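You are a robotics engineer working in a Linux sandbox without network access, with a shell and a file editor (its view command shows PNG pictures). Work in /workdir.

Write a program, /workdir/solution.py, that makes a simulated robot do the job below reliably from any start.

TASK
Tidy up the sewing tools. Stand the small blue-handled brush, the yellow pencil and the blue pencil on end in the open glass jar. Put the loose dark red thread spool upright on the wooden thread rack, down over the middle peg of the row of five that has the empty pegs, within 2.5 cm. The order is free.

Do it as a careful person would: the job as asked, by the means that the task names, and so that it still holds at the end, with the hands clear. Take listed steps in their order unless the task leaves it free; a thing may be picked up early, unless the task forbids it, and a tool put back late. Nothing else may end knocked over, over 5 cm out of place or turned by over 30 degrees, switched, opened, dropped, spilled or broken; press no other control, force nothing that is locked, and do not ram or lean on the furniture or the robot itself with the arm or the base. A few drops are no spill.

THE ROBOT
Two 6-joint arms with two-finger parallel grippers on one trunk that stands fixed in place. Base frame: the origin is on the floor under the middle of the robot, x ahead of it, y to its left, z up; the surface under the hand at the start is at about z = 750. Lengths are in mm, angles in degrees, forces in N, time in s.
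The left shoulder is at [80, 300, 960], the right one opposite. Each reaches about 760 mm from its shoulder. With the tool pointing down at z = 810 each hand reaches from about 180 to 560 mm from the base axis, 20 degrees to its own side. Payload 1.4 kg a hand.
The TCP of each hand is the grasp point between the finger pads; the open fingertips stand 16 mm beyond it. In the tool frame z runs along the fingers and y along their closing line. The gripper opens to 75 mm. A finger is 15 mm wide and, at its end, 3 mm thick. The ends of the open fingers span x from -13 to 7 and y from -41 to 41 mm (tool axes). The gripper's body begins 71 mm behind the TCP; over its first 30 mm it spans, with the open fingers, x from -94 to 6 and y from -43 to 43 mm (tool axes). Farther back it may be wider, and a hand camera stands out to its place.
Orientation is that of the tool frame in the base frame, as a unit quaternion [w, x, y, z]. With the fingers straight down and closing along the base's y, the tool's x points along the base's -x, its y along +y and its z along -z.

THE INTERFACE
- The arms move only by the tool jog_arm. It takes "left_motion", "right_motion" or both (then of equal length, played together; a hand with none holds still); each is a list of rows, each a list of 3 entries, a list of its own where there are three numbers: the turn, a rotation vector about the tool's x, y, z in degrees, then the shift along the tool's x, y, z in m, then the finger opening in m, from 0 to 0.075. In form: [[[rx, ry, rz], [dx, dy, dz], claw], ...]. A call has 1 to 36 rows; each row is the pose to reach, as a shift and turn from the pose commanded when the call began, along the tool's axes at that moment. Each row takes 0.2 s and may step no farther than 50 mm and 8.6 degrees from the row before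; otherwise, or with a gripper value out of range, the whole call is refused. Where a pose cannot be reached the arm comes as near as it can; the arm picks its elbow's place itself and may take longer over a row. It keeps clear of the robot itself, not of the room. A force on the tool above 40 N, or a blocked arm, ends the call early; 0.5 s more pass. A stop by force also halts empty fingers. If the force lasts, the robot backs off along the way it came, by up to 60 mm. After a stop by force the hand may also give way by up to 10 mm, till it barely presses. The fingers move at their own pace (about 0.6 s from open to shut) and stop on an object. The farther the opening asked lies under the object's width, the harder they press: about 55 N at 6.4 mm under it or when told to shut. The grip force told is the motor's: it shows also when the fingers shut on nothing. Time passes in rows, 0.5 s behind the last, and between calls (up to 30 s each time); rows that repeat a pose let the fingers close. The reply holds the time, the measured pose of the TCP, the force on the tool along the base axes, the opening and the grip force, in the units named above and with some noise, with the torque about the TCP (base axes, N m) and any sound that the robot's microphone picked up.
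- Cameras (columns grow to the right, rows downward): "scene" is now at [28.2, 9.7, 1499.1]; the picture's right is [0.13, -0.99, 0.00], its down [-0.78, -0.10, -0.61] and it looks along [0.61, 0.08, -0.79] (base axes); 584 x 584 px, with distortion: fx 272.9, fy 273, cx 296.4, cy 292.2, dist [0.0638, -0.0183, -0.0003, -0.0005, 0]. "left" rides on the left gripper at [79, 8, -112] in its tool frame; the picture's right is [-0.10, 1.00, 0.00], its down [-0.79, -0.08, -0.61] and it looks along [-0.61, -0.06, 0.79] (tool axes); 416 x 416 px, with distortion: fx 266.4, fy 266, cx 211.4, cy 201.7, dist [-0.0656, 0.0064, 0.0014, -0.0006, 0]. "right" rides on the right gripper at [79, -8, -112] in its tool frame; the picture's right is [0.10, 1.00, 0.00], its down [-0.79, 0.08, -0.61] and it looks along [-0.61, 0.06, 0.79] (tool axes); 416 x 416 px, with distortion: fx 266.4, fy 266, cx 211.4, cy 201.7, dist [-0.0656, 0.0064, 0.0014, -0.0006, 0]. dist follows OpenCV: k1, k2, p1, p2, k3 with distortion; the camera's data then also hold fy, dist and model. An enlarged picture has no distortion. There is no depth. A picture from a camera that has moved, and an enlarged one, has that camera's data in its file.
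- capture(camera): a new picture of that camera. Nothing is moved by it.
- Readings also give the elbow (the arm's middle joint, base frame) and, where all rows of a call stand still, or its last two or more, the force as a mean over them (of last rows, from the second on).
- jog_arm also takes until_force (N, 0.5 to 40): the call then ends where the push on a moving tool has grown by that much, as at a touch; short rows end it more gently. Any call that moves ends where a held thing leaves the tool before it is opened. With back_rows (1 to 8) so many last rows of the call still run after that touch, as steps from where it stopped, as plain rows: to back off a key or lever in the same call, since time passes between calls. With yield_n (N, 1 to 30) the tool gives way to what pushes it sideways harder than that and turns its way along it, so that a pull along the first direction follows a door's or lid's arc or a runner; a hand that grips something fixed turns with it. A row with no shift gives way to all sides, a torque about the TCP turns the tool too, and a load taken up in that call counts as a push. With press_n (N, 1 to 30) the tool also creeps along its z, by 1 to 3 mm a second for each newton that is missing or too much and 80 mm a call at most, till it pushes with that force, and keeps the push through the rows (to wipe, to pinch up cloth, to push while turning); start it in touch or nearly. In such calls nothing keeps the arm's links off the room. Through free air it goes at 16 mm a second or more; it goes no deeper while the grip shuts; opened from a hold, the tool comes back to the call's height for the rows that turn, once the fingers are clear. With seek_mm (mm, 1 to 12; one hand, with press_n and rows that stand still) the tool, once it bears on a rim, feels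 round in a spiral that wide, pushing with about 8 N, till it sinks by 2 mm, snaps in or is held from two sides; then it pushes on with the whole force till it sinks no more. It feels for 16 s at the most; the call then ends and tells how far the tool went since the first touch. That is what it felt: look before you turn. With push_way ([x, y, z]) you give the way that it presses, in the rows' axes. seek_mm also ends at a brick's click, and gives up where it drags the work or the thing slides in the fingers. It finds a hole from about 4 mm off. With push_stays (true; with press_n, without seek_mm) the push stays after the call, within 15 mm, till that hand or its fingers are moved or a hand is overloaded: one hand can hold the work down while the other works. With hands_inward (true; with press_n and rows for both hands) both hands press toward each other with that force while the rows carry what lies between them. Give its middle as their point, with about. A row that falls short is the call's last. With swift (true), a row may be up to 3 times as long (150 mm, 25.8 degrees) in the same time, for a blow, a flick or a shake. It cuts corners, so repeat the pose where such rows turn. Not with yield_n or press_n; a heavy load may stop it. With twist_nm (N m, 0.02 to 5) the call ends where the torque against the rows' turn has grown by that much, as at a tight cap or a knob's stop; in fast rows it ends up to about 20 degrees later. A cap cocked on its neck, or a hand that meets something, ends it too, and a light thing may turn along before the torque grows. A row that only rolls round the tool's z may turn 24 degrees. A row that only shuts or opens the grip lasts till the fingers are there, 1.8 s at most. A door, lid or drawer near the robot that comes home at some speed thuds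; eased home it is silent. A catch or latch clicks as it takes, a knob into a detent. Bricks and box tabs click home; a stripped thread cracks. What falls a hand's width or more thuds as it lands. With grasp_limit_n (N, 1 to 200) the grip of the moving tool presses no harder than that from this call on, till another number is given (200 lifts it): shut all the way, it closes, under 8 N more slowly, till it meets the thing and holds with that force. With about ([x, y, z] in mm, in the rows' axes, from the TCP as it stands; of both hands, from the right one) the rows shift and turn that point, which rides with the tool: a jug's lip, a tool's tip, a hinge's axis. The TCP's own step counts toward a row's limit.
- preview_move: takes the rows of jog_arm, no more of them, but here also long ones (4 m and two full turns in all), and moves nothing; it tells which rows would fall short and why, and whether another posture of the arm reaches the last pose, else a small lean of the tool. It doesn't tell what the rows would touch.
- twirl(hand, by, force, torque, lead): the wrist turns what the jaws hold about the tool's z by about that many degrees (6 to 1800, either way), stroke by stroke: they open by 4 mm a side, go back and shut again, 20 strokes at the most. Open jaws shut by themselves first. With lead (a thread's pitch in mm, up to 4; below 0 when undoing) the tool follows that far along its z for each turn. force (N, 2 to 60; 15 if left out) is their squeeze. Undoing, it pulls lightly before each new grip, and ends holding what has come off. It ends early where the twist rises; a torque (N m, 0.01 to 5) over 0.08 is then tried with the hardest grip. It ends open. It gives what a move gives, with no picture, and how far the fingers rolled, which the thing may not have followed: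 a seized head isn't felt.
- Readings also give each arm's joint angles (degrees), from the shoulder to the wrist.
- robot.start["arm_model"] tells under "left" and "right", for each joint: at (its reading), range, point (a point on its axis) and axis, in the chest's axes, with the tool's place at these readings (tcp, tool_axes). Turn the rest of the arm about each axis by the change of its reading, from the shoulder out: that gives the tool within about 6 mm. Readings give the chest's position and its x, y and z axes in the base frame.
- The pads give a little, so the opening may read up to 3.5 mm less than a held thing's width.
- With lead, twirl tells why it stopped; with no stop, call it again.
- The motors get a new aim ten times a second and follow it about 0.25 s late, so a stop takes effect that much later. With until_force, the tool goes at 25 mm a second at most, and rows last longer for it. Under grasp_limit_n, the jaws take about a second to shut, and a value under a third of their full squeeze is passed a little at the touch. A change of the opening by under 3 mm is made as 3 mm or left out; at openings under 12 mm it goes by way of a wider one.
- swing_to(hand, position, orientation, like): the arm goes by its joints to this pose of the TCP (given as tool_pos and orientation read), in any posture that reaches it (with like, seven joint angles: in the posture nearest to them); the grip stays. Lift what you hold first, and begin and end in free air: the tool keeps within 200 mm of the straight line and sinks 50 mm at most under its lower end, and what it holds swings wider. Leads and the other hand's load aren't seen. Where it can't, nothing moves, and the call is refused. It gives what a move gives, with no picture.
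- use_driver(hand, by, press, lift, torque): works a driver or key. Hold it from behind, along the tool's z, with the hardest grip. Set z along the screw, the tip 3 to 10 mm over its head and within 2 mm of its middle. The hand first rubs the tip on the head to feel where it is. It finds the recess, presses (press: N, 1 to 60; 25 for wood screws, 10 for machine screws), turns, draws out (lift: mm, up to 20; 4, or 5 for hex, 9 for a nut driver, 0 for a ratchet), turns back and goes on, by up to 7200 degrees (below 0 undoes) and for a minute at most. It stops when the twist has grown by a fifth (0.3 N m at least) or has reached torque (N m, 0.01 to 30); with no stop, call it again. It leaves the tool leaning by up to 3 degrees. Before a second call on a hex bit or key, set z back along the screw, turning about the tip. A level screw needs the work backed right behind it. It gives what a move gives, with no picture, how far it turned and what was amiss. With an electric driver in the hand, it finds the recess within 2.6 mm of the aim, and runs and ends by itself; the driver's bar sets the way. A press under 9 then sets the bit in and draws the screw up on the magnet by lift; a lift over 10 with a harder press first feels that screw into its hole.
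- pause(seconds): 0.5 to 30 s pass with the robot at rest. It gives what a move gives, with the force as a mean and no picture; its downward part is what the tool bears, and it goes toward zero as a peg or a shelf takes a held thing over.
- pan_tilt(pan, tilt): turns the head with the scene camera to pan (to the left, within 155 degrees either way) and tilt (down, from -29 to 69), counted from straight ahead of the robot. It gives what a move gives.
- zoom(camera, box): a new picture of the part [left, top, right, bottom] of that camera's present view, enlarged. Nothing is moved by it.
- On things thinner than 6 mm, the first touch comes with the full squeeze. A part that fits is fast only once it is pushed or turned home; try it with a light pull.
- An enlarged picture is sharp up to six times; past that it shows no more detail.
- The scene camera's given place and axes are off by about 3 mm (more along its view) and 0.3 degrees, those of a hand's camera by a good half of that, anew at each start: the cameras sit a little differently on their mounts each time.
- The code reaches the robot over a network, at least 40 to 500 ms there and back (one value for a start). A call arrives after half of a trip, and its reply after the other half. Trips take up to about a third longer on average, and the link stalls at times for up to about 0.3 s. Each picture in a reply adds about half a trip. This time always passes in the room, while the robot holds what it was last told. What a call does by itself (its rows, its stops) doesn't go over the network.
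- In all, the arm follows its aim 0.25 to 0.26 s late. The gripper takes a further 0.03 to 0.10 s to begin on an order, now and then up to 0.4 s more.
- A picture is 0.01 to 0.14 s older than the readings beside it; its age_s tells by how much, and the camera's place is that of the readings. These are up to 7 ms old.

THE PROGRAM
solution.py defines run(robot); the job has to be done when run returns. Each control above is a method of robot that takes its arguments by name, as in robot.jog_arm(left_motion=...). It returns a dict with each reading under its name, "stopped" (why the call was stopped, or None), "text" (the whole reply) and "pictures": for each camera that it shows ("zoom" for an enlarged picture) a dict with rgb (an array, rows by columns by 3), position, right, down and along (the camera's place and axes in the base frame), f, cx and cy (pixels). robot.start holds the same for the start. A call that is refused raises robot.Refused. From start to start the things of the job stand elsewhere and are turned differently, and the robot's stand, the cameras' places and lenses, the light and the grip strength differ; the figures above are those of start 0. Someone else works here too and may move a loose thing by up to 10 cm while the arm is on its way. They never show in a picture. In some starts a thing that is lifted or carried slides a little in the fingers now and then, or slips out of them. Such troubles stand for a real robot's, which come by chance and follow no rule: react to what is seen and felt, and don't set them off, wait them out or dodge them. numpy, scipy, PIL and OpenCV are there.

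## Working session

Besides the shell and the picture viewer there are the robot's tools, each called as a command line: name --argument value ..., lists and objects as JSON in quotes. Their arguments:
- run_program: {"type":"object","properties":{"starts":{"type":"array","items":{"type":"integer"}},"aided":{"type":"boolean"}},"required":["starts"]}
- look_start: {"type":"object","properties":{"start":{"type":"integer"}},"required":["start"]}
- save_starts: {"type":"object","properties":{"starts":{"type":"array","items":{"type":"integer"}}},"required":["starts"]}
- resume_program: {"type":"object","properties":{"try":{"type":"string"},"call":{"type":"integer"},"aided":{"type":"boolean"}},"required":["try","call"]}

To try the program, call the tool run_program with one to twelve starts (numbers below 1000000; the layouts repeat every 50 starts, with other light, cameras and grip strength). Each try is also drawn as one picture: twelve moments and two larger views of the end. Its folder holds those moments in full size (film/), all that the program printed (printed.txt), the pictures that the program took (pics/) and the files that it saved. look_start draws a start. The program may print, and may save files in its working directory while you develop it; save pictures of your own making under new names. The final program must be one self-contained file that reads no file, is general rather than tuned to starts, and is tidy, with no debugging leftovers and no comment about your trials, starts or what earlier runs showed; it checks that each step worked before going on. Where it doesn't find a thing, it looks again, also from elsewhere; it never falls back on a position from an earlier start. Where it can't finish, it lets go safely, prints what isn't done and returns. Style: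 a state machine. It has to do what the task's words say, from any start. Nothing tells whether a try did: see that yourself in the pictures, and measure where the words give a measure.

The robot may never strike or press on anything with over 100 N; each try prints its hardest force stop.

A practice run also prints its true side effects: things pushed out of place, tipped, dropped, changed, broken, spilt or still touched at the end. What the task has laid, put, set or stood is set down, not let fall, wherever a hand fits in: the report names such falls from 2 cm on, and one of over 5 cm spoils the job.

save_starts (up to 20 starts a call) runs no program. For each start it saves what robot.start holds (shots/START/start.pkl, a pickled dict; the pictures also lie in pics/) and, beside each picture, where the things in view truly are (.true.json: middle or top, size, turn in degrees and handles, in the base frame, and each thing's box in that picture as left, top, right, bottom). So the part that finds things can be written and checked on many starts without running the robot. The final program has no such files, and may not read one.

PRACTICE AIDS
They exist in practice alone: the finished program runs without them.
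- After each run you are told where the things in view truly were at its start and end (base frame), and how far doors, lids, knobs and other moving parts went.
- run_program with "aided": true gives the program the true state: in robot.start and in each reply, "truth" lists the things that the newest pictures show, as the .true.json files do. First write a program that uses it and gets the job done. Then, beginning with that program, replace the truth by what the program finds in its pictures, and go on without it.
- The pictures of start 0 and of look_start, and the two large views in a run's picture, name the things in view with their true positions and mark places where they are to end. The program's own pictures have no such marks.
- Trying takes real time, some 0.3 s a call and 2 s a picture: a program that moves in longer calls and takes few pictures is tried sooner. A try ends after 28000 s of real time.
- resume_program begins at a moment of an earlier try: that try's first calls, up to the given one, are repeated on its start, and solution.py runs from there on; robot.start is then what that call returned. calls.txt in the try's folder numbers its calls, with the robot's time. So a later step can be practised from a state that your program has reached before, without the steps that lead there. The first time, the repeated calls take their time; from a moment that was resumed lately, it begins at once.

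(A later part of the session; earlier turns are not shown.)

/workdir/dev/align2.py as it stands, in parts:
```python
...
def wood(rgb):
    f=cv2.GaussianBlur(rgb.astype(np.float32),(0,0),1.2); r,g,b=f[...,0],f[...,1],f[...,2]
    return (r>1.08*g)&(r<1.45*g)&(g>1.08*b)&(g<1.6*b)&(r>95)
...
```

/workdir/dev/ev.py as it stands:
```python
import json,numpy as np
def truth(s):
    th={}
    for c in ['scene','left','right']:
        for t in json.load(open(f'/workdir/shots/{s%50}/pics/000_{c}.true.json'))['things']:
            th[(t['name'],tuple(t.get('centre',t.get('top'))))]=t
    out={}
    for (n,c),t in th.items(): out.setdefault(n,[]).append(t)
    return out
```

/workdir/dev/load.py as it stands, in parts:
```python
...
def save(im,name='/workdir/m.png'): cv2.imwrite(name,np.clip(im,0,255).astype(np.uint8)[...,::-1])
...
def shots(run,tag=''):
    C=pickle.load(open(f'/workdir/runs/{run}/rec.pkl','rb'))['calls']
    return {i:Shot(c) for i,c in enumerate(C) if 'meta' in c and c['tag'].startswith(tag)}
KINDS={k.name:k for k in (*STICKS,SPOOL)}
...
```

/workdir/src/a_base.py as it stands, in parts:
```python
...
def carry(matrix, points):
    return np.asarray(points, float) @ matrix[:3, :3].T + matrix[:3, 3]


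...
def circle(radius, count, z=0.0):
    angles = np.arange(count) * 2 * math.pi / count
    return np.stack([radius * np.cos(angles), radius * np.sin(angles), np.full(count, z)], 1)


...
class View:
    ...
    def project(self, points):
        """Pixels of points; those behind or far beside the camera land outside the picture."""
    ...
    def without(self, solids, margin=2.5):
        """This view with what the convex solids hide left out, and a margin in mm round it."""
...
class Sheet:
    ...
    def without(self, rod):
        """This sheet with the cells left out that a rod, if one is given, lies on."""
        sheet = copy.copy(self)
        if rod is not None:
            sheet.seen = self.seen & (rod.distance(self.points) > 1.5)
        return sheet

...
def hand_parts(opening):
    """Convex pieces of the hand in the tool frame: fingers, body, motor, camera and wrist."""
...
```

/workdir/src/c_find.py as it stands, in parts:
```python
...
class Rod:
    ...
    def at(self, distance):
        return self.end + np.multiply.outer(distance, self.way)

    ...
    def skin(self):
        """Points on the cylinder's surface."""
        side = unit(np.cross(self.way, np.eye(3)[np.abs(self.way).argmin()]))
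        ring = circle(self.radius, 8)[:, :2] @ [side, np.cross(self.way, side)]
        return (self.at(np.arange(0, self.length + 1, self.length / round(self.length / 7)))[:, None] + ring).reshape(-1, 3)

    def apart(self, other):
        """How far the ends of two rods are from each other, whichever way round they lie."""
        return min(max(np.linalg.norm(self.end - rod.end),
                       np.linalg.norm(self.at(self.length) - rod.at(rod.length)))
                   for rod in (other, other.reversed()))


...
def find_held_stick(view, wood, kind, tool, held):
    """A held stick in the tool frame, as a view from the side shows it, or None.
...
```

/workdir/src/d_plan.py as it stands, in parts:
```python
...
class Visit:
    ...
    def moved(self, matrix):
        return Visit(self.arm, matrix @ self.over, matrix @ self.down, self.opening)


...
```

```bash
cd /workdir && cat src/a_base.py
```

```text
"""Tidy up the sewing tools: brush and pencils into the jar, the loose spool onto its peg.

The scene camera maps the table. Each arm then finds its true pose by matching the wood grain
in its hand camera against that map. A state machine (class Job) takes the things one by one,
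looks again before every grasp and every insertion, and checks each step before it goes on.

Lengths are in mm. Angles are in radians in the arithmetic and in degrees where so named.
A pose is a 4 x 4 matrix in the base frame.
"""
import copy
import functools
import itertools
import math
from dataclasses import dataclass

import cv2
import numpy as np
from scipy.spatial.transform import Rotation

TABLE = 750.0
UP = np.array([0.0, 0.0, 1.0])
DEG = math.pi / 180


# --------------------------------------------------------------------------------- geometry

def unit(v):
    v = np.asarray(v, float)
    return v / np.maximum(np.linalg.norm(v, axis=-1, keepdims=True), 1e-9)


def turn(vector):
    return cv2.Rodrigues(np.asarray(vector, float))[0]


def pose(position=(0, 0, 0), axes=None):
    matrix = np.eye(4)
    matrix[:3, 3] = position
    if axes is not None:
        matrix[:3, :3] = axes
    return matrix


def inverse(matrix):
    return pose(-matrix[:3, :3].T @ matrix[:3, 3], matrix[:3, :3].T)


def carry(matrix, points):
    return np.asarray(points, float) @ matrix[:3, :3].T + matrix[:3, 3]


def shifted(matrix, shift):
    return pose(shift) @ matrix


def nudge(six):
    """A small pose change from three shifts and a rotation vector."""
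    return pose(six[:3], turn(six[3:]))


def heading(angle):
    return np.array([math.cos(angle), math.sin(angle), 0.0])


def bearing(vector):
    return math.atan2(vector[1], vector[0])


def level(point, z):
    return np.array([point[0], point[1], z], float)


def tool_axes(yaw, pitch):
    """Fingers down at pitch 0; more pitch points them toward yaw and lowers the hand camera."""
    return turn(UP * yaw) @ turn([0, -pitch, 0]) @ np.diag([-1.0, 1.0, -1.0])


def circle(radius, count, z=0.0):
    angles = np.arange(count) * 2 * math.pi / count
    return np.stack([radius * np.cos(angles), radius * np.sin(angles), np.full(count, z)], 1)


def robust_fit(residual, start, mean, covariance, scales):
    """Gauss-Newton with a Gaussian prior and Cauchy weights; gives the fit and its covariance."""
    prior = np.linalg.inv(covariance)
    steps = np.diag(1e-3 * np.sqrt(np.diag(covariance)))
    x = np.array(start, float)
    information = prior
    for scale in scales:
        r = residual(x)
        slope = np.stack([(residual(x + step) - r) / step.sum() for step in steps], 1)
        weight = 1 / (1 + (r / scale) ** 2)
        information = prior + slope.T @ (weight[:, None] * slope)
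        x -= np.linalg.solve(information, slope.T @ (weight * r) + prior @ (x - mean))
    return x, np.linalg.inv(information)


# --------------------------------------------------------------------------------- pictures

def camera_pose(picture):
    u, _, v = np.linalg.svd(np.stack([picture[k] for k in ("right", "down", "along")], 1))
    return pose(picture["position"], u @ v)


class View:
    """A picture, the pose of its camera and a mask of the pixels that are to be left out."""

    def __init__(self, picture, placed):
        self.picture = picture
        self.pose = placed
        self.rgb = np.asarray(picture["rgb"], np.float32)
        self.focal = np.array([picture["f"], picture.get("fy", picture["f"])], float)
        self.middle = np.array([picture["cx"], picture["cy"]], float)
        self.dist = np.asarray(picture.get("dist", np.zeros(5)), float)
        self.size = np.array(self.rgb.shape[1::-1])
        self.cover = np.zeros(self.rgb.shape[:2], np.uint8)

    @property
    def eye(self):
        return self.pose[:3, 3]

    def project(self, points):
        """Pixels of points; those behind or far beside the camera land outside the picture."""
        local = (np.asarray(points, float) - self.eye) @ self.pose[:3, :3]
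        depth = np.maximum(local[..., 2], 1e-3)
        x, y = local[..., 0] / depth, local[..., 1] / depth
        k1, k2, p1, p2, k3 = self.dist
        r2 = np.minimum(x * x + y * y, 3.0)
        radial = 1 + r2 * (k1 + r2 * (k2 + r2 * k3))
        x, y = np.clip(x, -9, 9), np.clip(y, -9, 9)
        bent = np.stack([x * radial + 2 * p1 * x * y + p2 * (r2 + 2 * x * x),
                         y * radial + 2 * p2 * x * y + p1 * (r2 + 2 * y * y)], -1)
        return bent * self.focal + self.middle

    def local_rays(self, pixels):
        flat = (np.asarray(pixels, float).reshape(-1, 1, 2) - self.middle) / self.focal
        flat = cv2.undistortPoints(flat, np.eye(3), self.dist)[:, 0]
        return np.c_[flat, np.ones(len(flat))]

    def margin(self, pixels):
        """How far inside the picture these pixels lie."""
        return np.minimum(pixels, self.size - 1 - pixels).min(-1)

    def sample(self, pixels, image=None):
        image = self.rgb if image is None else image
        grid = np.asarray(pixels, np.float32)
        return cv2.remap(image, grid[..., 0], grid[..., 1], cv2.INTER_LINEAR,
                         borderMode=cv2.BORDER_REPLICATE)

    def shows(self, pixels):
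        return (self.margin(pixels) > 2) & (self.sample(pixels, self.cover) == 0)

    def without(self, solids, margin=2.5):
        """This view with what the convex solids hide left out, and a margin in mm round it."""
        view = copy.copy(self)
        view.cover = self.cover.copy()
        for points in solids:
            depth = (points - self.eye) @ self.pose[:3, 2]
            if depth.min() > 25:
                outline = cv2.convexHull(np.rint(self.project(points)).astype(np.int32))
                cv2.fillConvexPoly(view.cover, outline, 1)
                cv2.polylines(view.cover, [outline], True, 1, int(1 + 2 * margin * self.focal[0] / depth.mean()))
        return view


def meet_level(eye, rays, z):
    return eye + rays * ((z - eye[2]) / rays[..., 2:])


class Sheet:
    """Pictures laid onto a plane at 1 mm a cell: rows along its x, columns along its y."""

    def __init__(self, views, plane, rows, columns):
        self.plane = plane
        self.corner = np.array([rows[0], columns[0]], float)
        cells = np.stack(np.meshgrid(np.arange(rows[1] - rows[0]),
                                     np.arange(columns[1] - columns[0]), indexing="ij"), -1)
        self.points = self.place(cells)
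        total = np.zeros(self.points.shape, np.float32)
        weights = np.zeros(self.points.shape[:2], np.float32)
        for view in views:
            pixels = view.project(self.points)
            weight = np.minimum(view.margin(pixels), 60).astype(np.float32) * view.shows(pixels)
            total += view.sample(pixels) * weight[..., None]
            weights += weight
        self.seen = weights > 0
        self.rgb = total / np.maximum(weights, 1e-6)[..., None]

    @classmethod
    def around(cls, views, middle, radius):
        reach = (-int(radius), int(radius) + 1)
        return cls(views, pose(middle), reach, reach)

    def without(self, rod):
        """This sheet with the cells left out that a rod, if one is given, lies on."""
        sheet = copy.copy(self)
        if rod is not None:
            sheet.seen = self.seen & (rod.distance(self.points) > 1.5)
        return sheet

    def place(self, cells):
        flat = np.asarray(cells, float) + self.corner
        return flat @ self.plane[:3, :2].T + self.plane[:3, 3]

    def cell(self, points):
        return carry(inverse(self.plane), points)[..., :2] - self.corner

    def at(self, image, points):
        """The nearest cells' values; zero off the sheet."""
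        cells = np.rint(self.cell(points)).astype(int)
        inside = ((cells >= 0) & (cells < image.shape[:2])).all(-1)
        cells = cells * inside[..., None]
        return image[cells[..., 0], cells[..., 1]] * inside


def blur(image, sigma):
    return cv2.GaussianBlur(np.asarray(image, np.float32), (0, 0), sigma)


def disc(radius):
    return cv2.getStructuringElement(cv2.MORPH_ELLIPSE, (2 * radius + 1, 2 * radius + 1))


def shrink(mask, radius):
    return cv2.erode(mask.astype(np.uint8), disc(radius)) > 0


def grow(mask, radius):
    return cv2.dilate(mask.astype(np.uint8), disc(radius)) > 0


def tones(rgb):
    """Log brightness, log red over green and log green over blue."""
    logs = np.log(np.asarray(rgb, np.float32) + 8)
    return np.stack([logs.mean(-1), logs[..., 0] - logs[..., 1], logs[..., 1] - logs[..., 2]], -1)


# -------------------------------------------------------------------------------------- arms

FINGER_TIP = 15.0


def solid(first, second, step):
    """Points that fill the space between two rectangles, each given as x0, x1, y0, y1, z."""
    def spread(low, high):
        return np.linspace(low, high, 1 + math.ceil(np.max(np.abs(np.subtract(high, low))) / step))

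    return np.array([(x, y, z) for x0, x1, y0, y1, z in spread(first, second)
                     for x in spread(x0, x1) for y in spread(y0, y1)])


@functools.lru_cache(maxsize=None)
def hand_parts(opening):
    """Convex pieces of the hand in the tool frame: fingers, body, motor, camera and wrist."""
    profile = [(FINGER_TIP, -4, 3), (0, -16, 5), (-15, -29, 7), (-30, -42, 12), (-45, -62, 20), (-60, -97, 28)]
    parts = []
    for side in (-1, 1):
        cuts = [(front, 6.5, side * opening / 2, side * (opening / 2 + thick), z) for z, front, thick in profile]
        parts += [solid(a, b, 6 if a[4] >= 0 else 12) for a, b in zip(cuts, cuts[1:])]
    boxes = [(-97, 6.5, 46, -60, -92), (-72, -16, 28, -92, -150), (-14, 80, 12, -118, -134),
             (74, 103, 24, -109, -139)]
    parts += [solid((x0, x1, -y, y, z0), (x0, x1, -y, y, z1), 15) for x0, x1, y, z0, z1 in boxes]
    parts.append(np.vstack([circle(80, 24, z) for z in (-165, -200, -235)]) + [-44, 0, 0])
    return parts


@functools.lru_cache(maxsize=None)
def hand_points(opening):
    return np.vstack(hand_parts(opening))


class Kinematics:
    """A six-joint arm: base turn, three pitches in one plane, a side tilt and a roll."""

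    JOINTS = [0, 1, 3, 4, 5, 6]
    DOWN = np.diag([-1.0, 1.0, -1.0])

    def __init__(self, model, chest):
        at = np.radians(model["at"])[self.JOINTS]
        points = np.array(model["point"])[self.JOINTS] + chest
        self.limits = np.radians(model["range"])[self.JOINTS]
        self.sense = math.copysign(1.0, model["axis"][0][2])
        self.base = level(points[0], points[1][2])
        local = (points - self.base) @ turn(UP * self.sense * at[0])
        upper, fore = local[2] - local[1], local[3] - local[2]
        self.shoulder = local[1][0]
        self.upper, self.fore = np.linalg.norm(upper), np.linalg.norm(fore)
        self.crook = at[1] + at[2] - math.atan2(fore[0], fore[2])
        self.wrist = (local[4] - local[3]) @ self.link(at[1:4].sum())
        self.tool = np.zeros(3)
        self.tool = np.array(model["tool_axes"]) @ (model["tcp"] + chest - self.forward(at)[:3, 3])

    @staticmethod
    def link(pitch):
        return np.array([math.sin(pitch), 0.0, math.cos(pitch)])

    def chain(self, q):
        """Shoulder, elbow, wrist and wrist cross, and the tool's axes."""
        swing = turn(UP * self.sense * q[0])
        pitch = q[1] + q[2] + q[3]
        links = np.array([[self.shoulder, 0, 0], self.upper * self.link(q[1]),
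                          self.fore * self.link(q[1] + q[2] - self.crook),
                          self.wrist * self.link(pitch)])
        axes = (swing @ turn([0, pitch - math.pi, 0])
                @ turn([self.sense * (math.pi / 2 - q[4]), 0, 0])
                @ turn(-UP * self.sense * q[5]) @ self.DOWN)
        return self.base + np.cumsum(links, 0) @ swing.T, axes

    def forward(self, q):
        points, axes = self.chain(q)
        return pose(points[3] + axes @ self.tool, axes)

    def solve(self, target):
        """Joint angles for a pose, or None where it is out of reach. Limits are not applied."""
        cross = carry(target, -self.tool) - self.base
        swing = bearing(cross)
        m = turn(-UP * swing) @ target[:3, :3] @ self.DOWN
        pitch = math.atan2(m[0, 2], m[2, 2]) + math.pi
        tilt = math.asin(np.clip(-m[1, 2], -1, 1))
        roll = math.atan2(m[1, 0], m[1, 1])
        wrist = (np.array([math.hypot(cross[0], cross[1]) - self.shoulder, 0, cross[2]])
                 - self.wrist * self.link(pitch))
        cosine = (wrist @ wrist - self.upper ** 2 - self.fore ** 2) / (2 * self.upper * self.fore)
        if abs(cosine) >= 1:
            return None
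        bend = math.acos(cosine)
        first = math.atan2(wrist[0], wrist[2]) - math.atan2(self.fore * math.sin(bend),
                                                            self.upper + self.fore * cosine)
        second = bend + self.crook
        return np.array([self.sense * swing, first, second, pitch - first - second,
                         math.pi / 2 - self.sense * tilt, -self.sense * roll])

    def loads(self, q):
        """Rough gravity torques (N m) on the shoulder, elbow, wrist pitch and wrist tilt."""
        points, axes = self.chain(q)
        hand = points[3] + axes @ [0, 0, 50]
        masses = np.array([1.5, 1.0, 0.4, 1.0])
        middles = np.array([points[:2].mean(0), points[1:3].mean(0), points[2], hand])
        out = heading(self.sense * q[0])
        torques = [masses[k:] @ ((middles[k:] - points[k]) @ out) for k in range(3)]
        across = (hand - points[3]) @ np.cross(UP, out)
        torques.append(-self.sense * math.cos(q[1] + q[2] + q[3]) * across * masses[3])
        return np.array(torques) * 9.81e-3

    def within_limits(self, q):
        return q is not None and ((q > self.limits[:, 0] - DEG) & (q < self.limits[:, 1] + DEG)).all()

    def room(self, q):
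        """Degrees that the tightest joint has left; a nearly straight elbow counts as a limit."""
        if q is None:
            return -math.inf
        spare = np.minimum(q - self.limits[:, 0], self.limits[:, 1] - q) / DEG
        return min(spare.min(), (q[2] - self.crook) / DEG - 20, spare[4] - 15)


class Calibration:
    """A Kalman filter over the errors of the scene camera's place and of both arms' readings."""

    SCENE = slice(0, 6)
    OFFSET, SLACK, FLEX, MOUNT, STAND = slice(0, 6), slice(6, 12), slice(12, 16), slice(16, 22), slice(22, 25)
    ARM = {"left": slice(6, 31), "right": slice(31, 56)}
    STAND_SPREAD = 6.0
    SLACK_SPREAD = 0.2 * DEG

    def __init__(self):
        flex = np.array([0.03, 0.08, 0.5, 0.5]) * DEG
        arm_mean = np.r_[np.zeros(12), flex, np.zeros(9)]
        arm_spread = np.r_[[1.5 * DEG] * 6, [self.SLACK_SPREAD] * 6, flex + 0.02 * DEG,
                           [2.0] * 3, [0.2 * DEG] * 3, [self.STAND_SPREAD] * 3]
        self.state = np.r_[np.zeros(6), arm_mean, arm_mean]
        self.covariance = np.diag(np.r_[3, 3, 4, [0.3 * DEG] * 3, arm_spread, arm_spread] ** 2)

    def scene_pose(self, told, state=None):
        return told @ nudge((self.state if state is None else state)[self.SCENE])

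    def joint_error(self, arm, q, state=None):
        own = (self.state if state is None else state)[self.ARM[arm.side]]
        return own[self.OFFSET] + own[self.SLACK] + np.r_[0, own[self.FLEX] * arm.kin.loads(q), 0]

    def stand(self, arm, state=None):
        return (self.state if state is None else state)[self.ARM[arm.side]][self.STAND]

    def tool(self, arm, q, state=None):
        return shifted(arm.kin.forward(q + self.joint_error(arm, q, state)), self.stand(arm, state))

    def hand_camera(self, arm, q, state=None):
        own = (self.state if state is None else state)[self.ARM[arm.side]]
        return self.tool(arm, q, state) @ arm.mount @ nudge(own[self.MOUNT])

    def forget_slack(self, side, travelled):
        """The part of the error that belongs to one posture fades as the arm moves on."""
        keep = math.exp(-travelled / (30 * DEG))
        index = np.arange(len(self.state))[self.ARM[side]][self.SLACK]
        self.state[index] *= keep
        self.covariance[index, :] *= keep
        self.covariance[:, index] *= keep
        self.covariance[index, index] += (1 - keep ** 2) * self.SLACK_SPREAD ** 2


class Arm:
    """Moves one arm in true coordinates, leading each joint by the width of its friction."""

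    FRICTION = np.array([0.2, 0.78, 0.43, 0.3, 0.3, 0.28]) * DEG
    MAX_ROWS = 36

    def __init__(self, robot, side, calibration):
        start = robot.start
        self.robot, self.side, self.calibration = robot, side, calibration
        self.kin = Kinematics(start["arm_model"][side], np.array(start["chest position"]))
        self.reply = start
        self.mount = inverse(self.read_pose()) @ camera_pose(start["pictures"][side])
        self.aim = self.q
        self.claw = 75.0

    def read_pose(self):
        w, x, y, z = self.reply[self.side + "_orientation"]
        return pose(self.reply[self.side + "_tool_pos"],
                    Rotation.from_quat([x, y, z, w]).as_matrix())

    @property
    def q(self):
        q = self.kin.solve(self.read_pose())
        return np.radians(self.reply[self.side + "_joint angles"])[self.kin.JOINTS] if q is None else q

    @property
    def opening(self):
        return self.reply[self.side + "_opening"]

    def pose_at(self, q):
        return self.calibration.tool(self, q)

    @property
    def pose(self):
        return self.pose_at(self.q)

    def solids(self):
        tool = self.pose
        return [carry(tool, part) for part in hand_parts(round(self.opening))]

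    def solve(self, target):
        """The joint readings at which the tool truly stands at target, or None."""
        true = self.kin.solve(shifted(target, -self.calibration.stand(self)))
        if true is None:
            return None
        q = true - self.calibration.joint_error(self, true)
        return true - self.calibration.joint_error(self, q)

    def play(self, aims):
        """Send joint aims as rows. False where the robot ended the call early or fell short."""
        aims = np.clip(aims, self.kin.limits[:, 0] + DEG, self.kin.limits[:, 1] - DEG)
        for first in range(0, len(aims), self.MAX_ROWS):
            part = aims[first:first + self.MAX_ROWS]
            back = inverse(self.kin.forward(self.aim))
            steps = [back @ self.kin.forward(aim) for aim in part]
            rows = [[Rotation.from_matrix(step[:3, :3]).as_rotvec(degrees=True).tolist(),
                     (step[:3, 3] / 1000).tolist(), self.claw / 1000] for step in steps]
            self.reply = self.robot.jog_arm(**{self.side + "_motion": rows})
            self.aim = part[-1]
            if self.reply["stopped"] or "out of reach" in self.reply["text"]:
                self.take_up()
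                return False
        return True

    def take_up(self):
        """Where the commanded pose is in doubt, make it the pose that is read."""
        here = self.read_pose()
        x, y, z, w = Rotation.from_matrix(here[:3, :3]).as_quat().tolist()
        self.aim = self.q
        try:
            self.reply = self.robot.swing_to(hand=self.side, position=here[:3, 3].tolist(),
                                             orientation=[w, x, y, z])
        except self.robot.Refused:
            pass

    def follow(self, path, speed=150.0):
        """Go through joint waypoints from the present posture, at about speed mm/s at most."""
        path = np.array([self.q, *path])
        poses = [self.kin.forward(q) for q in path]
        effort = [max(np.linalg.norm(b[:3, 3] - a[:3, 3]), 280 * np.abs(q1 - q0).max(),
                      330 * np.linalg.norm(cv2.Rodrigues(a[:3, :3].T @ b[:3, :3])[0]), 1e-3)
                  for a, b, q0, q1 in zip(poses, poses[1:], path, path[1:])]
        marks = np.r_[0, np.cumsum(effort)]
        count = math.ceil(marks[-1] / (0.2 * speed) * math.pi / 2)
        eased = marks[-1] * (1 - np.cos(np.arange(1, count + 1) * math.pi / count)) / 2
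        wanted = np.stack([np.interp(eased, marks, joint) for joint in path.T], 1)
        lead = np.clip(self.aim - path[0], -self.FRICTION, self.FRICTION)
        aims = []
        for before, q in zip([path[0], *wanted], wanted):
            lead = np.clip(lead + 6 * (q - before), -self.FRICTION, self.FRICTION)
            aims.append(q + lead)
        return self.play(aims + aims[-1:])

    def line(self, target, start=None):
        """Joint waypoints along the straight way to target, or None where it can't be gone."""
        start = self.pose if start is None else start
        shift = target[:3, 3] - start[:3, 3]
        twist = Rotation.from_matrix(target[:3, :3] @ start[:3, :3].T).as_rotvec()
        count = math.ceil(max(np.linalg.norm(shift) / 12, np.linalg.norm(twist) / (4 * DEG), 1))
        path = [self.solve(pose(start[:3, 3] + t * shift, turn(t * twist) @ start[:3, :3]))
                for t in np.arange(1, count + 1) / count]
        return path if all(self.kin.within_limits(q) for q in path) else None

    def glide(self, target, speed=100.0):
        path = self.line(target)
        return path is not None and self.follow(path, speed)

    def miss(self, target):
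        return np.linalg.norm(self.pose[:3, 3] - target[:3, 3])

    def grip(self, opening):
        rows = 2 + math.ceil(abs(opening - self.opening) / 20)
        self.claw = float(opening)
        return self.play([self.aim] * rows)
```

```bash
cd /workdir && cat src/b_sight.py src/d_plan.py; cat dev/wrap.py dev/build.sh
```

```text
# ------------------------------------------------------------------------------- the cameras

class Sight:
    """Takes pictures, keeps the map of the table and calibrates the arms against it."""

    MAP_ROWS, MAP_COLUMNS = (220, 840), (-520, 520)
    MAP_SPOTS = [(x, y, TABLE) for x in (400, 660) for y in (-390, -130, 130, 390)]

    def __init__(self, robot, calibration):
        self.robot, self.calibration = robot, calibration
        self.whole = robot.start["pictures"]["scene"]
        self.map = self.map_grain = self.map_bare = None
        self.wood = {}
        self.last_posture = {}

    def aim_head(self, pan=0.0, tilt=55.0):
        self.robot.pan_tilt(pan=pan, tilt=tilt)
        self.whole = self.robot.capture(camera="scene")["pictures"]["scene"]

    def placed(self, picture):
        return View(picture, self.calibration.scene_pose(camera_pose(picture)))

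    def zoom(self, camera, whole, point, radius):
        half = whole.focal[0] * radius / np.linalg.norm(point - whole.eye)
        half = int(min(half, whole.size.min() / 2 - 1))
        u, v = np.clip(np.rint(whole.project(point)), half, whole.size - 1 - half).astype(int).tolist()
        reply = self.robot.zoom(camera=camera, box=[u - half, v - half, u + half, v + half])
        return reply["pictures"]["zoom"]

    def scene(self, point, radius=180):
        """An enlarged scene picture round a point."""
        return self.placed(self.zoom("scene", self.placed(self.whole), np.array(point, float), radius))

    def survey(self):
        return [self.scene(spot) for spot in self.MAP_SPOTS]

    def make_map(self, views):
        as_told = [View(view.picture, camera_pose(view.picture)) for view in views]
        self.map = Sheet(as_told, pose(UP * TABLE), self.MAP_ROWS, self.MAP_COLUMNS)
        self.map_eye = as_told[0].pose
        tone = tones(blur(self.map.rgb, 1.2))
        x, y = self.map.points[..., 0], self.map.points[..., 1]
        middle = self.map.seen & (abs(x - 470) < 110) & (abs(y) < 350)
        self.wood = dict.fromkeys(("scene", "left", "right"), np.median(tone[middle], 0))
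        self.map_bare = self.map.seen & self.woodlike(tone, self.wood["scene"])
        self.map_grain = self.grain(self.map.rgb, shrink(self.map_bare, 2))

    @staticmethod
    def woodlike(tone, wood):
        light, red, green = np.moveaxis(tone - wood, -1, 0)
        return (light > -0.65) & (light < 0.5) & (abs(red) < 0.09) & (abs(green) < 0.11)

    @staticmethod
    def grain(rgb, valid):
        """The fine texture of the valid cells, brought to an even contrast."""
        weight = valid.astype(np.float32)

        def smooth(image, sigma):
            return blur(image * weight, sigma) / np.maximum(blur(weight, sigma), 1e-3)

        light = tones(rgb)[..., 0]
        fine = np.clip(smooth(light, 1.2) - smooth(light, 6), -0.06, 0.06)
        return fine / np.sqrt(smooth(fine * fine, 10) + 1e-5) * weight

    def hand(self, arm):
        """A picture of the hand's camera, and whether the table's grain confirmed its pose."""
        picture = self.robot.capture(camera=arm.side)["pictures"][arm.side]
        q = self.posture(arm, picture)
        matched = self.align(arm, picture, q)
        return View(picture, self.calibration.hand_camera(arm, q)).without(arm.solids()), matched

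    @staticmethod
    def posture(arm, picture):
        q = arm.kin.solve(camera_pose(picture) @ inverse(arm.mount))
        return arm.q if q is None else q

    def align(self, arm, picture, q):
        cal = self.calibration
        first = arm.side not in self.last_posture
        if not first:
            cal.forget_slack(arm.side, np.linalg.norm(q - self.last_posture[arm.side]) + 0.2 * DEG)
            self.last_posture[arm.side] = q
        for twist in (0, 3, -3, 6, -6) if first else (0,):
            state = cal.state.copy()
            state[cal.ARM[arm.side].start + 5] += twist * DEG
            passes = [(42, 28), (12, 22), (5, 20)] if first else [(14, 24), (5, 20)]
            fit = self.fit_grain(arm, picture, q, state, passes)
            if fit is not None:
                cal.state, cal.covariance = fit
                self.last_posture[arm.side] = q
                return True
        return False

    def fit_grain(self, arm, picture, q, state, passes):
        cal = self.calibration
        for reach, half in passes:
            view = View(picture, cal.hand_camera(arm, q, state))
            scene = cal.scene_pose(self.map_eye, state)
            found = self.match_grain(arm.side, view, scene, reach, half)
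            if len(found[0]) < 12:
                return None
            hand_rays, scene_rays, sharpness = found

            def residual(x):
                ends = [meet_level(eye[:3, 3], rays @ eye[:3, :3].T, TABLE)[:, :2]
                        for eye, rays in ((cal.hand_camera(arm, q, x), hand_rays),
                                          (cal.scene_pose(self.map_eye, x), scene_rays))]
                return np.einsum("nij,nj->ni", sharpness, ends[0] - ends[1]).ravel()

            scales = np.geomspace(reach / 3, 0.6, 8 if reach > 20 else 4)
            state, covariance = robust_fit(residual, state, cal.state, cal.covariance, scales)
        agreeing = np.abs(residual(state)).reshape(-1, 2).max(1) < 0.7
        return (state, covariance) if agreeing.sum() >= 20 and agreeing.mean() > 0.6 else None

    def match_grain(self, side, view, scene, reach, half):
        """Patches of bare table found in both the hand picture and the map, as pairs of rays."""
        def map_rays(points):
            return (points - self.map_eye[:3, 3]) @ self.map_eye[:3, :3]

        points = meet_level(scene[:3, 3], map_rays(self.map.points) @ scene[:3, :3].T, TABLE)
        pixels = view.project(points)
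        near = np.linalg.norm(points - view.eye, axis=-1) < min(380, 3.2 * (view.eye[2] - TABLE))
        valid = self.map_bare & near & (view.margin(pixels) > 3) & (pixels[..., 1] < 0.7 * view.size[1])
        clear = valid & (pixels[..., 1] < 0.38 * view.size[1])
        pairs = []
        if clear.sum() > 2000:
            rgb = view.sample(pixels)
            tone = tones(blur(rgb, 1.2))
            self.wood[side] = np.median(tone[clear], 0)
            valid = shrink(valid & self.woodlike(tone, self.wood[side]), 2)
            texture = self.grain(rgb, valid)
            cover = cv2.blur(valid.astype(np.float32), (2 * half + 1, 2 * half + 1))
            edge = reach + half
            spots = np.argwhere((valid & (cover > 0.7))[edge:-edge:12, edge:-edge:12]) * 12 + edge
            for i, j in spots:
                peak = self.best_shift(self.map_grain[i - edge:i + edge + 1, j - edge:j + edge + 1],
                                       texture[i - half:i + half + 1, j - half:j + half + 1])
                if peak is not None:
                    pairs.append((pixels[i, j], self.map.place([i, j] + peak[0] - reach), peak[1]))
        if not pairs:
            return [], [], []
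        pixels, places, sharpness = (np.array(column) for column in zip(*pairs))
        return view.local_rays(pixels), map_rays(places), sharpness

    @staticmethod
    def best_shift(region, patch):
        """Where patch fits region best, and a matrix that weighs a miss by the peak's sharpness."""
        score = cv2.matchTemplate(region, patch, cv2.TM_CCOEFF_NORMED)
        i, j = np.unravel_index(score.argmax(), score.shape)
        if score[i, j] < 0.45 or min(i, j) == 0 or max(i, j) == len(score) - 1:
            return None
        s = score[i - 1:i + 2, j - 1:j + 2].astype(float)
        mixed = (s[0, 2] + s[2, 0] - s[0, 0] - s[2, 2]) / 4
        bend = np.array([[2 * s[1, 1] - s[0, 1] - s[2, 1], mixed], [mixed, 2 * s[1, 1] - s[1, 0] - s[1, 2]]])
        values, vectors = np.linalg.eigh(bend)
        if values[0] < 1e-4:
            return None
        offset = np.linalg.solve(bend, [(s[2, 1] - s[0, 1]) / 2, (s[1, 2] - s[1, 0]) / 2])
        return [i, j] + np.clip(offset, -1, 1), (vectors * np.sqrt(values / values[1])).T


# ---------------------------------------------------------------------------------- planning

class World:
    """Where things are, and how far a set of points keeps from them."""

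    BOARD = np.array([45.0, 105.0])

    def __init__(self):
        self.rack = self.jar = None
        self.full_pegs, self.other_spools = [], []
        self.things = dict.fromkeys((*STICKS, SPOOL))

    def racked_spools(self):
        if self.rack is None:
            return []
        return [Rod(carry(self.rack, peg), UP, SPOOL_LENGTH, SPOOL_RADIUS) for peg in self.full_pegs]

    def off_board(self, points):
        """How far points lie beyond the edges of the rack's board, along its two sides."""
        local = carry(inverse(self.rack), points)[..., :2] - [ROW_GAP / 2, 0]
        return np.maximum(np.abs(local) - self.BOARD, 0)

    def floor(self, point):
        return TABLE if self.rack is None or self.off_board(point).any() else BOARD_Z

    def obstacles(self, without):
        rods = [rod for kind, rod in self.things.items() if kind not in without and rod is not None]
        if self.jar is not None:
            rods += [Rod(self.jar, UP, RING_Z - TABLE, JAR_RADIUS, JAR_RADIUS - 4),
                     Rod(level(self.jar, RING_Z - 8), UP, JAR_TOP - RING_Z + 8, RING_RADIUS, JAR_MOUTH)]
        if self.rack is not None:
            rods += [Rod(carry(self.rack, peg), UP, PEG_TOP - BOARD_Z, PEG_RADIUS) for peg in PEGS[:5]]
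        return rods + self.racked_spools() + self.other_spools

    def clearance(self, points, *without):
        """The least distance, up to 40 mm, from the points to anything but the named kinds."""
        least = 40.0
        for rod in self.obstacles(without):
            near = points[points[:, 2] < max(rod.end[2], rod.at(rod.length)[2]) + 40]
            least = rod.distance(near).min(initial=least)
        if self.rack is not None:
            outside = np.c_[self.off_board(points), np.maximum(points[:, 2] - BOARD_Z, 0)]
            least = min(least, np.linalg.norm(outside, axis=1).min())
        return least


def choose(candidates):
    """Of (merit, plan) pairs the first with full merit, else the best above zero, else (0, None)."""
    best = (0.0, None)
    for candidate in candidates:
        if candidate[0] > best[0]:
            best = candidate
        if best[0] >= 1:
            break
    return best


def slide(rod, place):
    """The motion over the table that takes a rod to a place."""
    spin = turn(UP * (bearing(place.way) - bearing(rod.way)) * (abs(rod.way[2]) < 0.7))
    return pose(level(place.middle - spin @ rod.middle, 0), spin)


def foot_first(held):
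    """A held rod, measured from the end that is to go down."""
    return held if held.way @ [1, 0, 0.7] < 0 else held.reversed()


@dataclass
class Visit:
    """A tool pose where the hand closes or opens, and the pose from which it is approached."""
    arm: Arm
    over: np.ndarray
    down: np.ndarray
    opening: int

    def moved(self, matrix):
        return Visit(self.arm, matrix @ self.over, matrix @ self.down, self.opening)


class Planner:
    """Chooses grasps, places and ways that keep clear of things and of the joints' limits."""

    SIDE_LIMIT = 620.0
    LIFTS = [(0, 0), (35, 0), (80, 0), (140, 0), (50, 50), (110, 90)]
    REACHES = {BRUSH: (88, 93), YELLOW_PENCIL: (128, 115, 142), BLUE_PENCIL: (128, 115, 142),
               SPOOL: (36, 42)}

    def __init__(self, world, sight):
        self.world, self.sight = world, sight

    def ease(self, visit, *without):
        """1 or more where a visit is comfortable, 0 or less where it can't be made."""
        poses = [visit.down, (visit.down + visit.over) / 2, visit.over]
        room = min(visit.arm.kin.room(visit.arm.solve(p)) for p in poses[::2])
        if room < 2:
            return 0.0
        hand = hand_points(visit.opening)
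        bulk = carry(visit.down, hand[hand[:, 2] < -55])
        gap = min(self.world.clearance(carry(p, hand), *without) for p in poses)
        return min((room - 2) / 7, (gap - 1.5) / 6, (bulk[:, 2].min() - TABLE - 12) / 12,
                   (self.SIDE_LIMIT - np.abs(bulk[:, 1]).max()) / 20)

    def grasps(self, arm, kind, rod, pitches, reaches):
        """Visits that take the rod where it lies or stands, the handiest first."""
        if abs(rod.way[2]) > 0.7:
            for yaw, pitch, spare in itertools.product((0, -20, 20, -45, 45, -75, 75), (25, 15), (30, 14)):
                down = pose(rod.middle + UP * (rod.length / 2 - 16), tool_axes(yaw * DEG, pitch * DEG))
                yield Visit(arm, shifted(down, UP * 50), down, round(kind.width + spare))
            return
        for pitch, reach, spare, lying in itertools.product(pitches, reaches, (24, 13), (rod, rod.reversed())):
            axes = tool_axes(bearing(lying.way), pitch * DEG)
            tip = pose(lying.at(reach), axes)
            lowest = carry(tip, [[-4, 0, 0], [6.5, 0, 0]])[:, 2].min()
            beyond = (lowest - self.world.floor(tip[:3, 3]) - (5 if kind is SPOOL else 0)) / -axes[2, 2]
            down = tip @ pose([0, 0, beyond - FINGER_TIP])
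            yield Visit(arm, shifted(down, UP * 55), down, round(kind.width + spare))

    @staticmethod
    def standing(held, foot, yaw, lean):
        """The tool pose that stands a held rod on foot, leaning away from the hand."""
        rod = foot_first(held)
        axes = tool_axes(yaw, math.atan2(rod.way[2], -rod.way[0]) + math.pi / 2 - lean)
        return pose(foot - axes @ rod.end, axes)

    def jar_visits(self, arm, kind, held, attempt):
        """Ways into the jar. Sticks that stand in it give way, so they only make a way less good.

        Attempt 0 leaves them out of account; those after the first each keep to one spot of the floor.
        """
        feet = [(-4, 0), (-10, 0), (-6, 7), (-6, -7)] if kind is BRUSH else [
            (-10, 9), (-10, -9), (-14, 0), (-4, 12), (-4, -12), (-20, 0)]
        feet = [feet[attempt % len(feet)]] if attempt > 1 else feet
        for yaw, lean, (ahead, left) in itertools.product((25, 40, 12, 55, 0, 70, -15, -35), (10, 15, 5), feet):
            foot = carry(pose(level(self.world.jar, JAR_FLOOR + 3), turn(UP * yaw * DEG)), [ahead, left, 0])
            down = self.standing(held, foot, yaw * DEG, lean * DEG)
            rod = foot_first(held).moved(down)
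            visit = Visit(arm, shifted(down, rod.way * (JAR_TOP - JAR_FLOOR + 22)), down, round(kind.width + 10))
            ease = self.ease(visit, *STICKS)
            if ease > 0 and attempt:
                bare = Rod(rod.end, rod.way, rod.length + 60, rod.radius).skin()
                hands = [carry(tool, hand_points(visit.opening)) for tool in (down, (down + visit.over) / 2)]
                gap = min(self.world.clearance(bare, kind), self.world.clearance(np.vstack(hands), kind) - 3)
                ease = min(ease, math.exp((gap - 6) / 6))
            yield ease, visit

    def showing(self, arm, kind, held, askew):
        """A pose beside the jar in which the scene camera sees a held stick from its side."""
        sight_line = bearing(self.world.jar - self.sight.map_eye[:3, 3])

        def rated():
            for aside in (-90, -60, -125, 90):
                foot = level(self.world.jar + 90 * heading(sight_line + aside * DEG), JAR_TOP + 10)
                tool = self.standing(held, foot, sight_line + askew * DEG, 15 * DEG)
                yield self.ease(Visit(arm, tool, tool, round(kind.width)), kind), tool

        return choose(rated())[1]

    def peg_visits(self, arm, held):
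        for yaw in (0, -15, 15, -30, 30):
            down = self.standing(held, self.world.rack[:3, 3], bearing(self.world.rack[:3, 0]) + yaw * DEG, 0)
            visit = Visit(arm, shifted(down, UP * (PEG_TOP - BOARD_Z + 18)), down, round(SPOOL.width + 12))
            yield self.ease(visit, SPOOL), visit

    def delivery(self, arm, kind, held, attempt=0):
        """The best visit that leaves a held thing where it belongs, with its merit."""
        return choose(self.peg_visits(arm, held) if kind is SPOOL else self.jar_visits(arm, kind, held, attempt))

    def direct(self, arm, kind, rod, known=None):
        """The best grasp from which the thing can go straight to its place, with its merit."""
        known = {} if known is None else known

        def rated():
            pitches = (-35, -28) if kind is SPOOL else (-15, -25, -5, 5)
            for visit in self.grasps(arm, kind, rod, pitches, self.REACHES[kind]):
                ease = self.ease(visit, kind)
                if ease > 0:
                    held = foot_first(rod.moved(inverse(visit.down)))
                    key = tuple(np.rint(np.r_[held.end, 50 * held.way]))
                    if key not in known:
                        known[key] = self.delivery(arm, kind, held)[0]
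                    yield min(ease, known[key]), visit

        return choose(rated())

    def resting_places(self, arm, kind, rod, merit):
        """Places on bare wood from which that arm could take the rod straight to its goal."""
        bare, known = shrink(grow(self.sight.map_bare, 9), 40), {}
        spots = [level((x, y * arm.kin.sense), rod.middle[2])
                 for x in range(340, 521, 20) for y in range(-400, 61, 25)]
        for spot in sorted(spots, key=lambda p: np.linalg.norm(p - rod.middle) + abs(p[0] - 420)):
            for way in (heading(angle * DEG) for angle in (90, 60, 120, 30, 150)):
                place = Rod(spot - way * rod.length / 2, way, rod.length, rod.radius)
                skin = place.skin()
                if (self.sight.map.at(bare, skin).all() and self.world.clearance(skin, kind) > 25
                        and self.direct(arm, kind, place, known)[0] >= merit):
                    yield place

    def detour(self, arms, kind, rod):
        """A grasp and a place to lay the thing down so that the first arm can take it from there."""
        places = (list(itertools.islice(self.resting_places(arms[0], kind, rod, 1), 60))
                  or list(itertools.islice(self.resting_places(arms[0], kind, rod, 0.1), 60)))
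        reaches = np.array([0.5, 0.62, 0.38, 0.75, 0.25, 0.88, 0.12]) * rod.length

        def rated():
            for arm in arms:
                for visit in self.grasps(arm, kind, rod, (0, 15, -15, 30, 45), reaches):
                    ease = self.ease(visit, kind)
                    if ease > 0:
                        merit, rest = choose((self.ease(rest, kind), rest) for rest in
                                             (visit.moved(slide(rod, lying)) for place in places
                                              for lying in (place, place.reversed())))
                        yield min(ease, merit), (visit, rest)

        return choose(rated())

    def plan(self, arms, kind, rod):
        """A grasp and, where the thing has to be laid down and taken anew, the place for that."""
        merit, visit = self.direct(arms[0], kind, rod)
        if merit < 0.6:
            other_merit, visits = self.detour(arms, kind, rod)
            if other_merit > merit:
                return visits
        return visit, None

    def route(self, arm, target, held=None, kind=None):
        """Joint waypoints to target that keep hand and load clear of everything, or None."""
        start, points = arm.pose, hand_points(round(max(arm.opening, arm.claw)))
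        if held is not None:
            points = np.vstack([points, held.skin()])

        def gap(tool):
            placed = carry(tool, points)
            return min(self.world.clearance(placed, kind), placed[:, 2].min() - TABLE)

        def via(tool, up, inward):
            return shifted(tool, UP * up + inward * unit(level(arm.kin.base - tool[:3, 3], 0)))

        def rated():
            for leave, arrive in sorted(itertools.product(self.LIFTS, repeat=2), key=np.sum):
                high = via(target, *arrive)
                rise, fall, top = arm.line(via(start, *leave)), arm.line(target, high), arm.solve(high)
                if rise is None or fall is None or top is None:
                    continue
                path = [*rise, *np.linspace(rise[-1], top, 30)[1:], *fall]
                if min(map(arm.kin.room, path)) > tightest:
                    yield (min(gap(arm.pose_at(q)) for q in path) - needed) / (wanted - needed), path

        tightest = min(0, arm.kin.room(arm.q) - 2)
        wanted = min(20, gap(start) - 1.5, gap(target) - 1.5)
        needed = min(6, wanted - 3)
        return choose(rated())[1]
sys.path.insert(0,'/workdir/dev')
from rec import *
import traceback
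np.set_printoptions(precision=1,suppress=True,linewidth=200)
Rod.__repr__=lambda r:f"Rod({r.end} {r.way*100})"
def _ang(T):
    f=np.cross(T[:3,1],UP); return round(bearing(f)/DEG), round(math.atan2(T[:3,2]@f,-T[2,2])/DEG)
def _trace(name):
    f=getattr(Job,name)
    @functools.wraps(f)
    def g(self):
        self.robot.tag=name+':'+(self.kind.name if self.kind else '')
        print(f"[{len(self.robot.calls)}] {name} {self.kind.name if self.kind else ''}"+(f" {self.arm.side} {self.pickup.down[:3,3]} {_ang(self.pickup.down)} o{self.pickup.opening} {'REST '+str(self.rest.down[:3,3]) if self.rest else ''}" if name in('approach',) else ''))
        sys.stdout.flush()
        n=f(self)
        if name in('look','search'): print('   seen',{k.name[:4]:(r.middle.round().astype(int).tolist() if r else None) for k,r in self.world.things.items()},'jar',self.world.jar,'others',len(self.world.other_spools),'pegs',len(self.world.full_pegs),'done',[k.name[:4] for k in self.done])
        return n
    setattr(Job,name,g)
for _n in 'prepare calibrate look search select approach confirm grasp lay_down show aim insert thread release recover finish'.split():
    if hasattr(Job,_n): _trace(_n)
def run(robot):
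    if not isinstance(robot,Replay): sys.stdout=open('out.txt','w'); robot=Rec(robot)
    try: globals().get('main',lambda r:Job(r).run())(robot)
    except Exception: traceback.print_exc(file=sys.stdout); raise
    finally: robot.save(); sys.stdout.flush()
# remember the calibrated pose of every view and the job's beliefs for offline work
_hand=Sight.hand
def _h(self,arm):
    v,ok=_hand(self,arm); self.robot.calls[-1]['meta']=dict(pose=v.pose,ok=ok,tool=arm.pose,opening=arm.opening,wood=dict(self.wood),**_beliefs()); 
    if not ok: print('  (no grain match)')
    return v,ok
Sight.hand=_h
_scene=Sight.scene
def _s(self,*a,**k):
    v=_scene(self,*a,**k); j=_JOB[0]; self.robot.calls[-1]['meta']=dict(pose=v.pose,tool=j.arm and j.arm.pose,opening=j.arm and j.arm.opening,wood=dict(self.wood),**_beliefs()); return v
Sight.scene=_s
_JOB=[]; _init=Job.__init__
def _i(self,robot): _init(self,robot); _JOB[:]=[self]
Job.__init__=_i
def _beliefs():
    j=_JOB[0]; t=lambda r:r and (r.end.copy(),r.way.copy(),r.length,r.radius)
    return dict(full_pegs=j.world.full_pegs,rack=j.world.rack,jar=j.world.jar,held=t(j.held),things={k.name:t(r) for k,r in j.world.things.items()},spools=[t(r) for r in j.world.racked_spools()],kind=j.kind and j.kind.name)
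#!/bin/bash
# build.sh extra...: solution.py = src/*.py + extra
cd /workdir; cat src/*.py > solution.py
if [ -n "$1" ]; then echo "import sys" >> solution.py; cat "$@" >> solution.py; fi
python3 -c "import ast;ast.parse(open('/workdir/solution.py').read())"
```

```bash
cd /workdir && cp -r src src_014 && cat dev/ed.py && cat dev/load.py && cat dev/t_sheet.py && cat dev/rec.py && ls shots | tr '\n' ' '; grep -h "   held " runs/014*/out.txt | grep -v "held fit" | awk '{print $NF}' | sort | uniq -c | sort -k2 -n | awk '{printf "%s:%s ", $2,$1}'
```

```text
def sub(path, old, new, count=1):
    path='/workdir/src/'+path; s=open(path).read(); assert old in s, (path, old); open(path,'w').write(s.replace(old,new,count))
def between(path, a, b, new):
    path='/workdir/src/'+path; s=open(path).read(); i=s.index(a); j=s.index(b,i) if b else len(s); open(path,'w').write(s[:i]+new+s[j:])
A,B,C,D,E='a_base.py','b_sight.py','c_find.py','d_plan.py','e_job.py'
import sys,glob,pickle,time; sys.path.insert(0,'/workdir/dev')
exec('\n'.join(open(f).read() for f in sorted(glob.glob('/workdir/src/*.py'))))
from rec import *
from ev import *
np.set_printoptions(precision=2,suppress=True,linewidth=200)
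def save(im,name='/workdir/m.png'): cv2.imwrite(name,np.clip(im,0,255).astype(np.uint8)[...,::-1])
class Shot:
    """a recorded picture with what the job believed then"""
    def __init__(s,c):
        s.__dict__.update(c['meta']); s.tag=c['tag']; s.camera=c['args']['camera']; s.view=View(list(c['reply']['pictures'].values())[0],s.pose); s.truth=c['reply'].get('truth')
        R=lambda t:t and Rod(*t); s.held=R(s.held); s.things={k:R(t) for k,t in s.things.items()}; s.spools=[R(t) for t in s.spools]
        s.arm=type('A',(),dict(pose=s.tool,opening=s.opening,side=s.camera))
def shots(run,tag=''):
    C=pickle.load(open(f'/workdir/runs/{run}/rec.pkl','rb'))['calls']
    return {i:Shot(c) for i,c in enumerate(C) if 'meta' in c and c['tag'].startswith(tag)}
KINDS={k.name:k for k in (*STICKS,SPOOL)}
def surveys(pattern='0[1-9]*'):
    """(run, first call, shots) of every recorded survey"""
    import os
    for d in sorted(glob.glob('/workdir/runs/'+pattern)):
        run=os.path.basename(d)
        if not os.path.exists(d+'/rec.pkl'): continue
        try: S=shots(run,'look')
        except Exception as e: continue
        ids=sorted(S); i=0
        while i<len(ids):
            g=[k for k in range(ids[i],ids[i]+9) if k in S]
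            if len(g)>=8: yield run,g[0],[S[k] for k in g]
            i+=max(len(g),1)
def revive(run,upto):
    """a Job with the calibration replayed and the beliefs recorded at call upto"""
    R=Replay('/workdir/runs/'+run); J=Job(R); J.sight.map=None
    pre=[c for c in R.calls if c['name']=='zoom'][:8]
    J.sight.make_map([J.sight.placed(list(c['reply']['pictures'].values())[0]) for c in pre])
    for i,c in enumerate(R.calls[:upto+1]):
        for a in (J.left,J.right):
            if a.side+'_tool_pos' in c['reply'] and (c['name']!='jog_arm' or a.side+'_motion' in c['args']): a.reply=c['reply']; a.aim=a.q
        if c['name']=='capture' and c['args']['camera']!='scene':
            a=getattr(J,c['args']['camera']); p=c['reply']['pictures'][a.side]; J.sight.align(a,p,J.sight.posture(a,p))
        if 'meta' in c: m=Shot(c)
    return J,m
def believe(J,m):
    W=J.world; W.rack,W.jar,W.full_pegs=m.rack,m.jar,m.full_pegs; W.things={KINDS[k]:r for k,r in m.things.items()}
def ang(T):
    f=np.cross(T[:3,1],UP); return round(bearing(f)/DEG), round(math.atan2(T[:3,2]@f,-T[2,2])/DEG)
exec(open('/workdir/dev/load.py').read())
run=sys.argv[1]; i0=int(sys.argv[2]); S=shots(run)
ids=[i for i in sorted(S) if i>=i0 and S[i].camera=='scene'][:8]
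sh=Sheet([S[i].view for i in ids],pose(UP*STICK_Z),Sight.MAP_ROWS,Sight.MAP_COLUMNS)
save(sh.rgb[::-1,::-1])
print(ids)
import pickle, sys, time, numpy as np
class Rec:
    """wraps robot, records all calls"""
    def __init__(s,robot):
        s._r=robot; s.start=robot.start; s.Refused=robot.Refused; s.calls=[]; s.tag=''
    def __getattr__(s,n):
        f=getattr(s._r,n)
        def g(**k):
            r=f(**k); s.calls.append(dict(name=n,args=k,reply=r,tag=s.tag)); return r
        return g
    def save(s): pickle.dump(dict(start=s.start,calls=s.calls),open('rec.pkl','wb'))
class Replay:
    """serves recorded replies in order"""
    class Refused(Exception): pass
    def __init__(s,run):
        d=pickle.load(open(run+'/rec.pkl','rb')); s.start=d['start']; s.calls=d['calls']; s.i=0; s.tag=''
    def __getattr__(s,n):
        def g(**k):
            while s.calls[s.i]['name']!=n: s.i+=1
            s.i+=1; return s.calls[s.i-1]['reply']
        return g
    def pics(s,tag=None):
        return [(c['tag'],c['args']['camera'],list(c['reply']['pictures'].values())[0]) for c in s.calls if c['name'] in('capture','zoom') and (tag is None or c['tag']==tag)]
    def save(s): pass
0 1 10 11 12 13 14 15 16 17 18 19 2 20 21 22 23 24 25 26 27 28 29 3 4 5 6 7 8 9 None:26 0.4:1 0.6:1 0.8:1 0.9:1 1.1:1 1.2:1 1.3:1 1.4:4 1.6:3 1.7:1 2.0:1 2.1:1 2.3:1 2.5:3 2.7:2 3.0:5 3.1:1 3.4:2 3.8:1 3.9:1 4.0:1 4.1:1 4.2:4 4.4:2 4.6:2 4.8:1 4.9:1 5.0:1 5.1:2 5.2:1 5.3:1 5.5:1 5.6:1 5.7:2 5.8:2 5.9:2 6.0:1 6.5:2 6.6:3 6.8:1 6.9:3 7.2:1 7.4:2 7.5:1 7.6:1 7.8:1 8.0:2 8.4:1 8.6:1 8.8:1 8.9:1 9.0:1 9.1:1 9.8:1 9.9:1 10.7:2 11.5:1 12.2:1 21.6:1 21.8:1 24.9:1 59.5:1 113.1:1 
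```

```bash
cd /workdir && cat > dev/t_over.py <<'EOF'
exec(open('/workdir/dev/load.py').read())
tiles=[]
import os
for run in sys.argv[1:]:
    S=shots(run,'insert')
    for i,s in S.items():
        kind=KINDS[s.kind]; view=s.view.without([carry(s.tool,p) for p in hand_parts(round(s.opening))],0)
        alike=[r.skin() for n,r in s.things.items() if n!=kind.name and KINDS[n].paint==kind.paint and r is not None]
        h=find_held_stick(view.without(alike),s.wood['scene'],kind,s.tool,s.held)
        d=None if h is None else round(h.apart(s.held),1)
        if d is None or d>14:
            im=view.rgb.copy(); im[view.cover>0]*=0.7
            for r,c in ((s.held,(255,0,0)),(h,(0,255,0))):
                if r is not None:
                    for p in view.project(r.moved(s.tool).at(np.array([0,r.length]))): cv2.circle(im,tuple(int(x) for x in p),5,c,1)
            c=view.project(s.held.moved(s.tool).middle).astype(int); c=np.clip(c,170,np.array(im.shape[1::-1])-170)
            im=im[c[1]-170:c[1]+170,c[0]-170:c[0]+170].copy()
            cv2.putText(im,f"{run[4:]} {i} {kind.name[:5]} {d}",(4,14),0,0.5,(255,255,255),1); tiles.append(im)
print(len(tiles)); tiles=tiles[:16]
while len(tiles)%4: tiles.append(tiles[0]*0)
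save(np.vstack([np.hstack(tiles[i:i+4]) for i in range(0,len(tiles),4)]))
EOF
python3 dev/t_over.py 014_start14 014_start17 014_start19 014_start23 014_start7
```

```text
11
```

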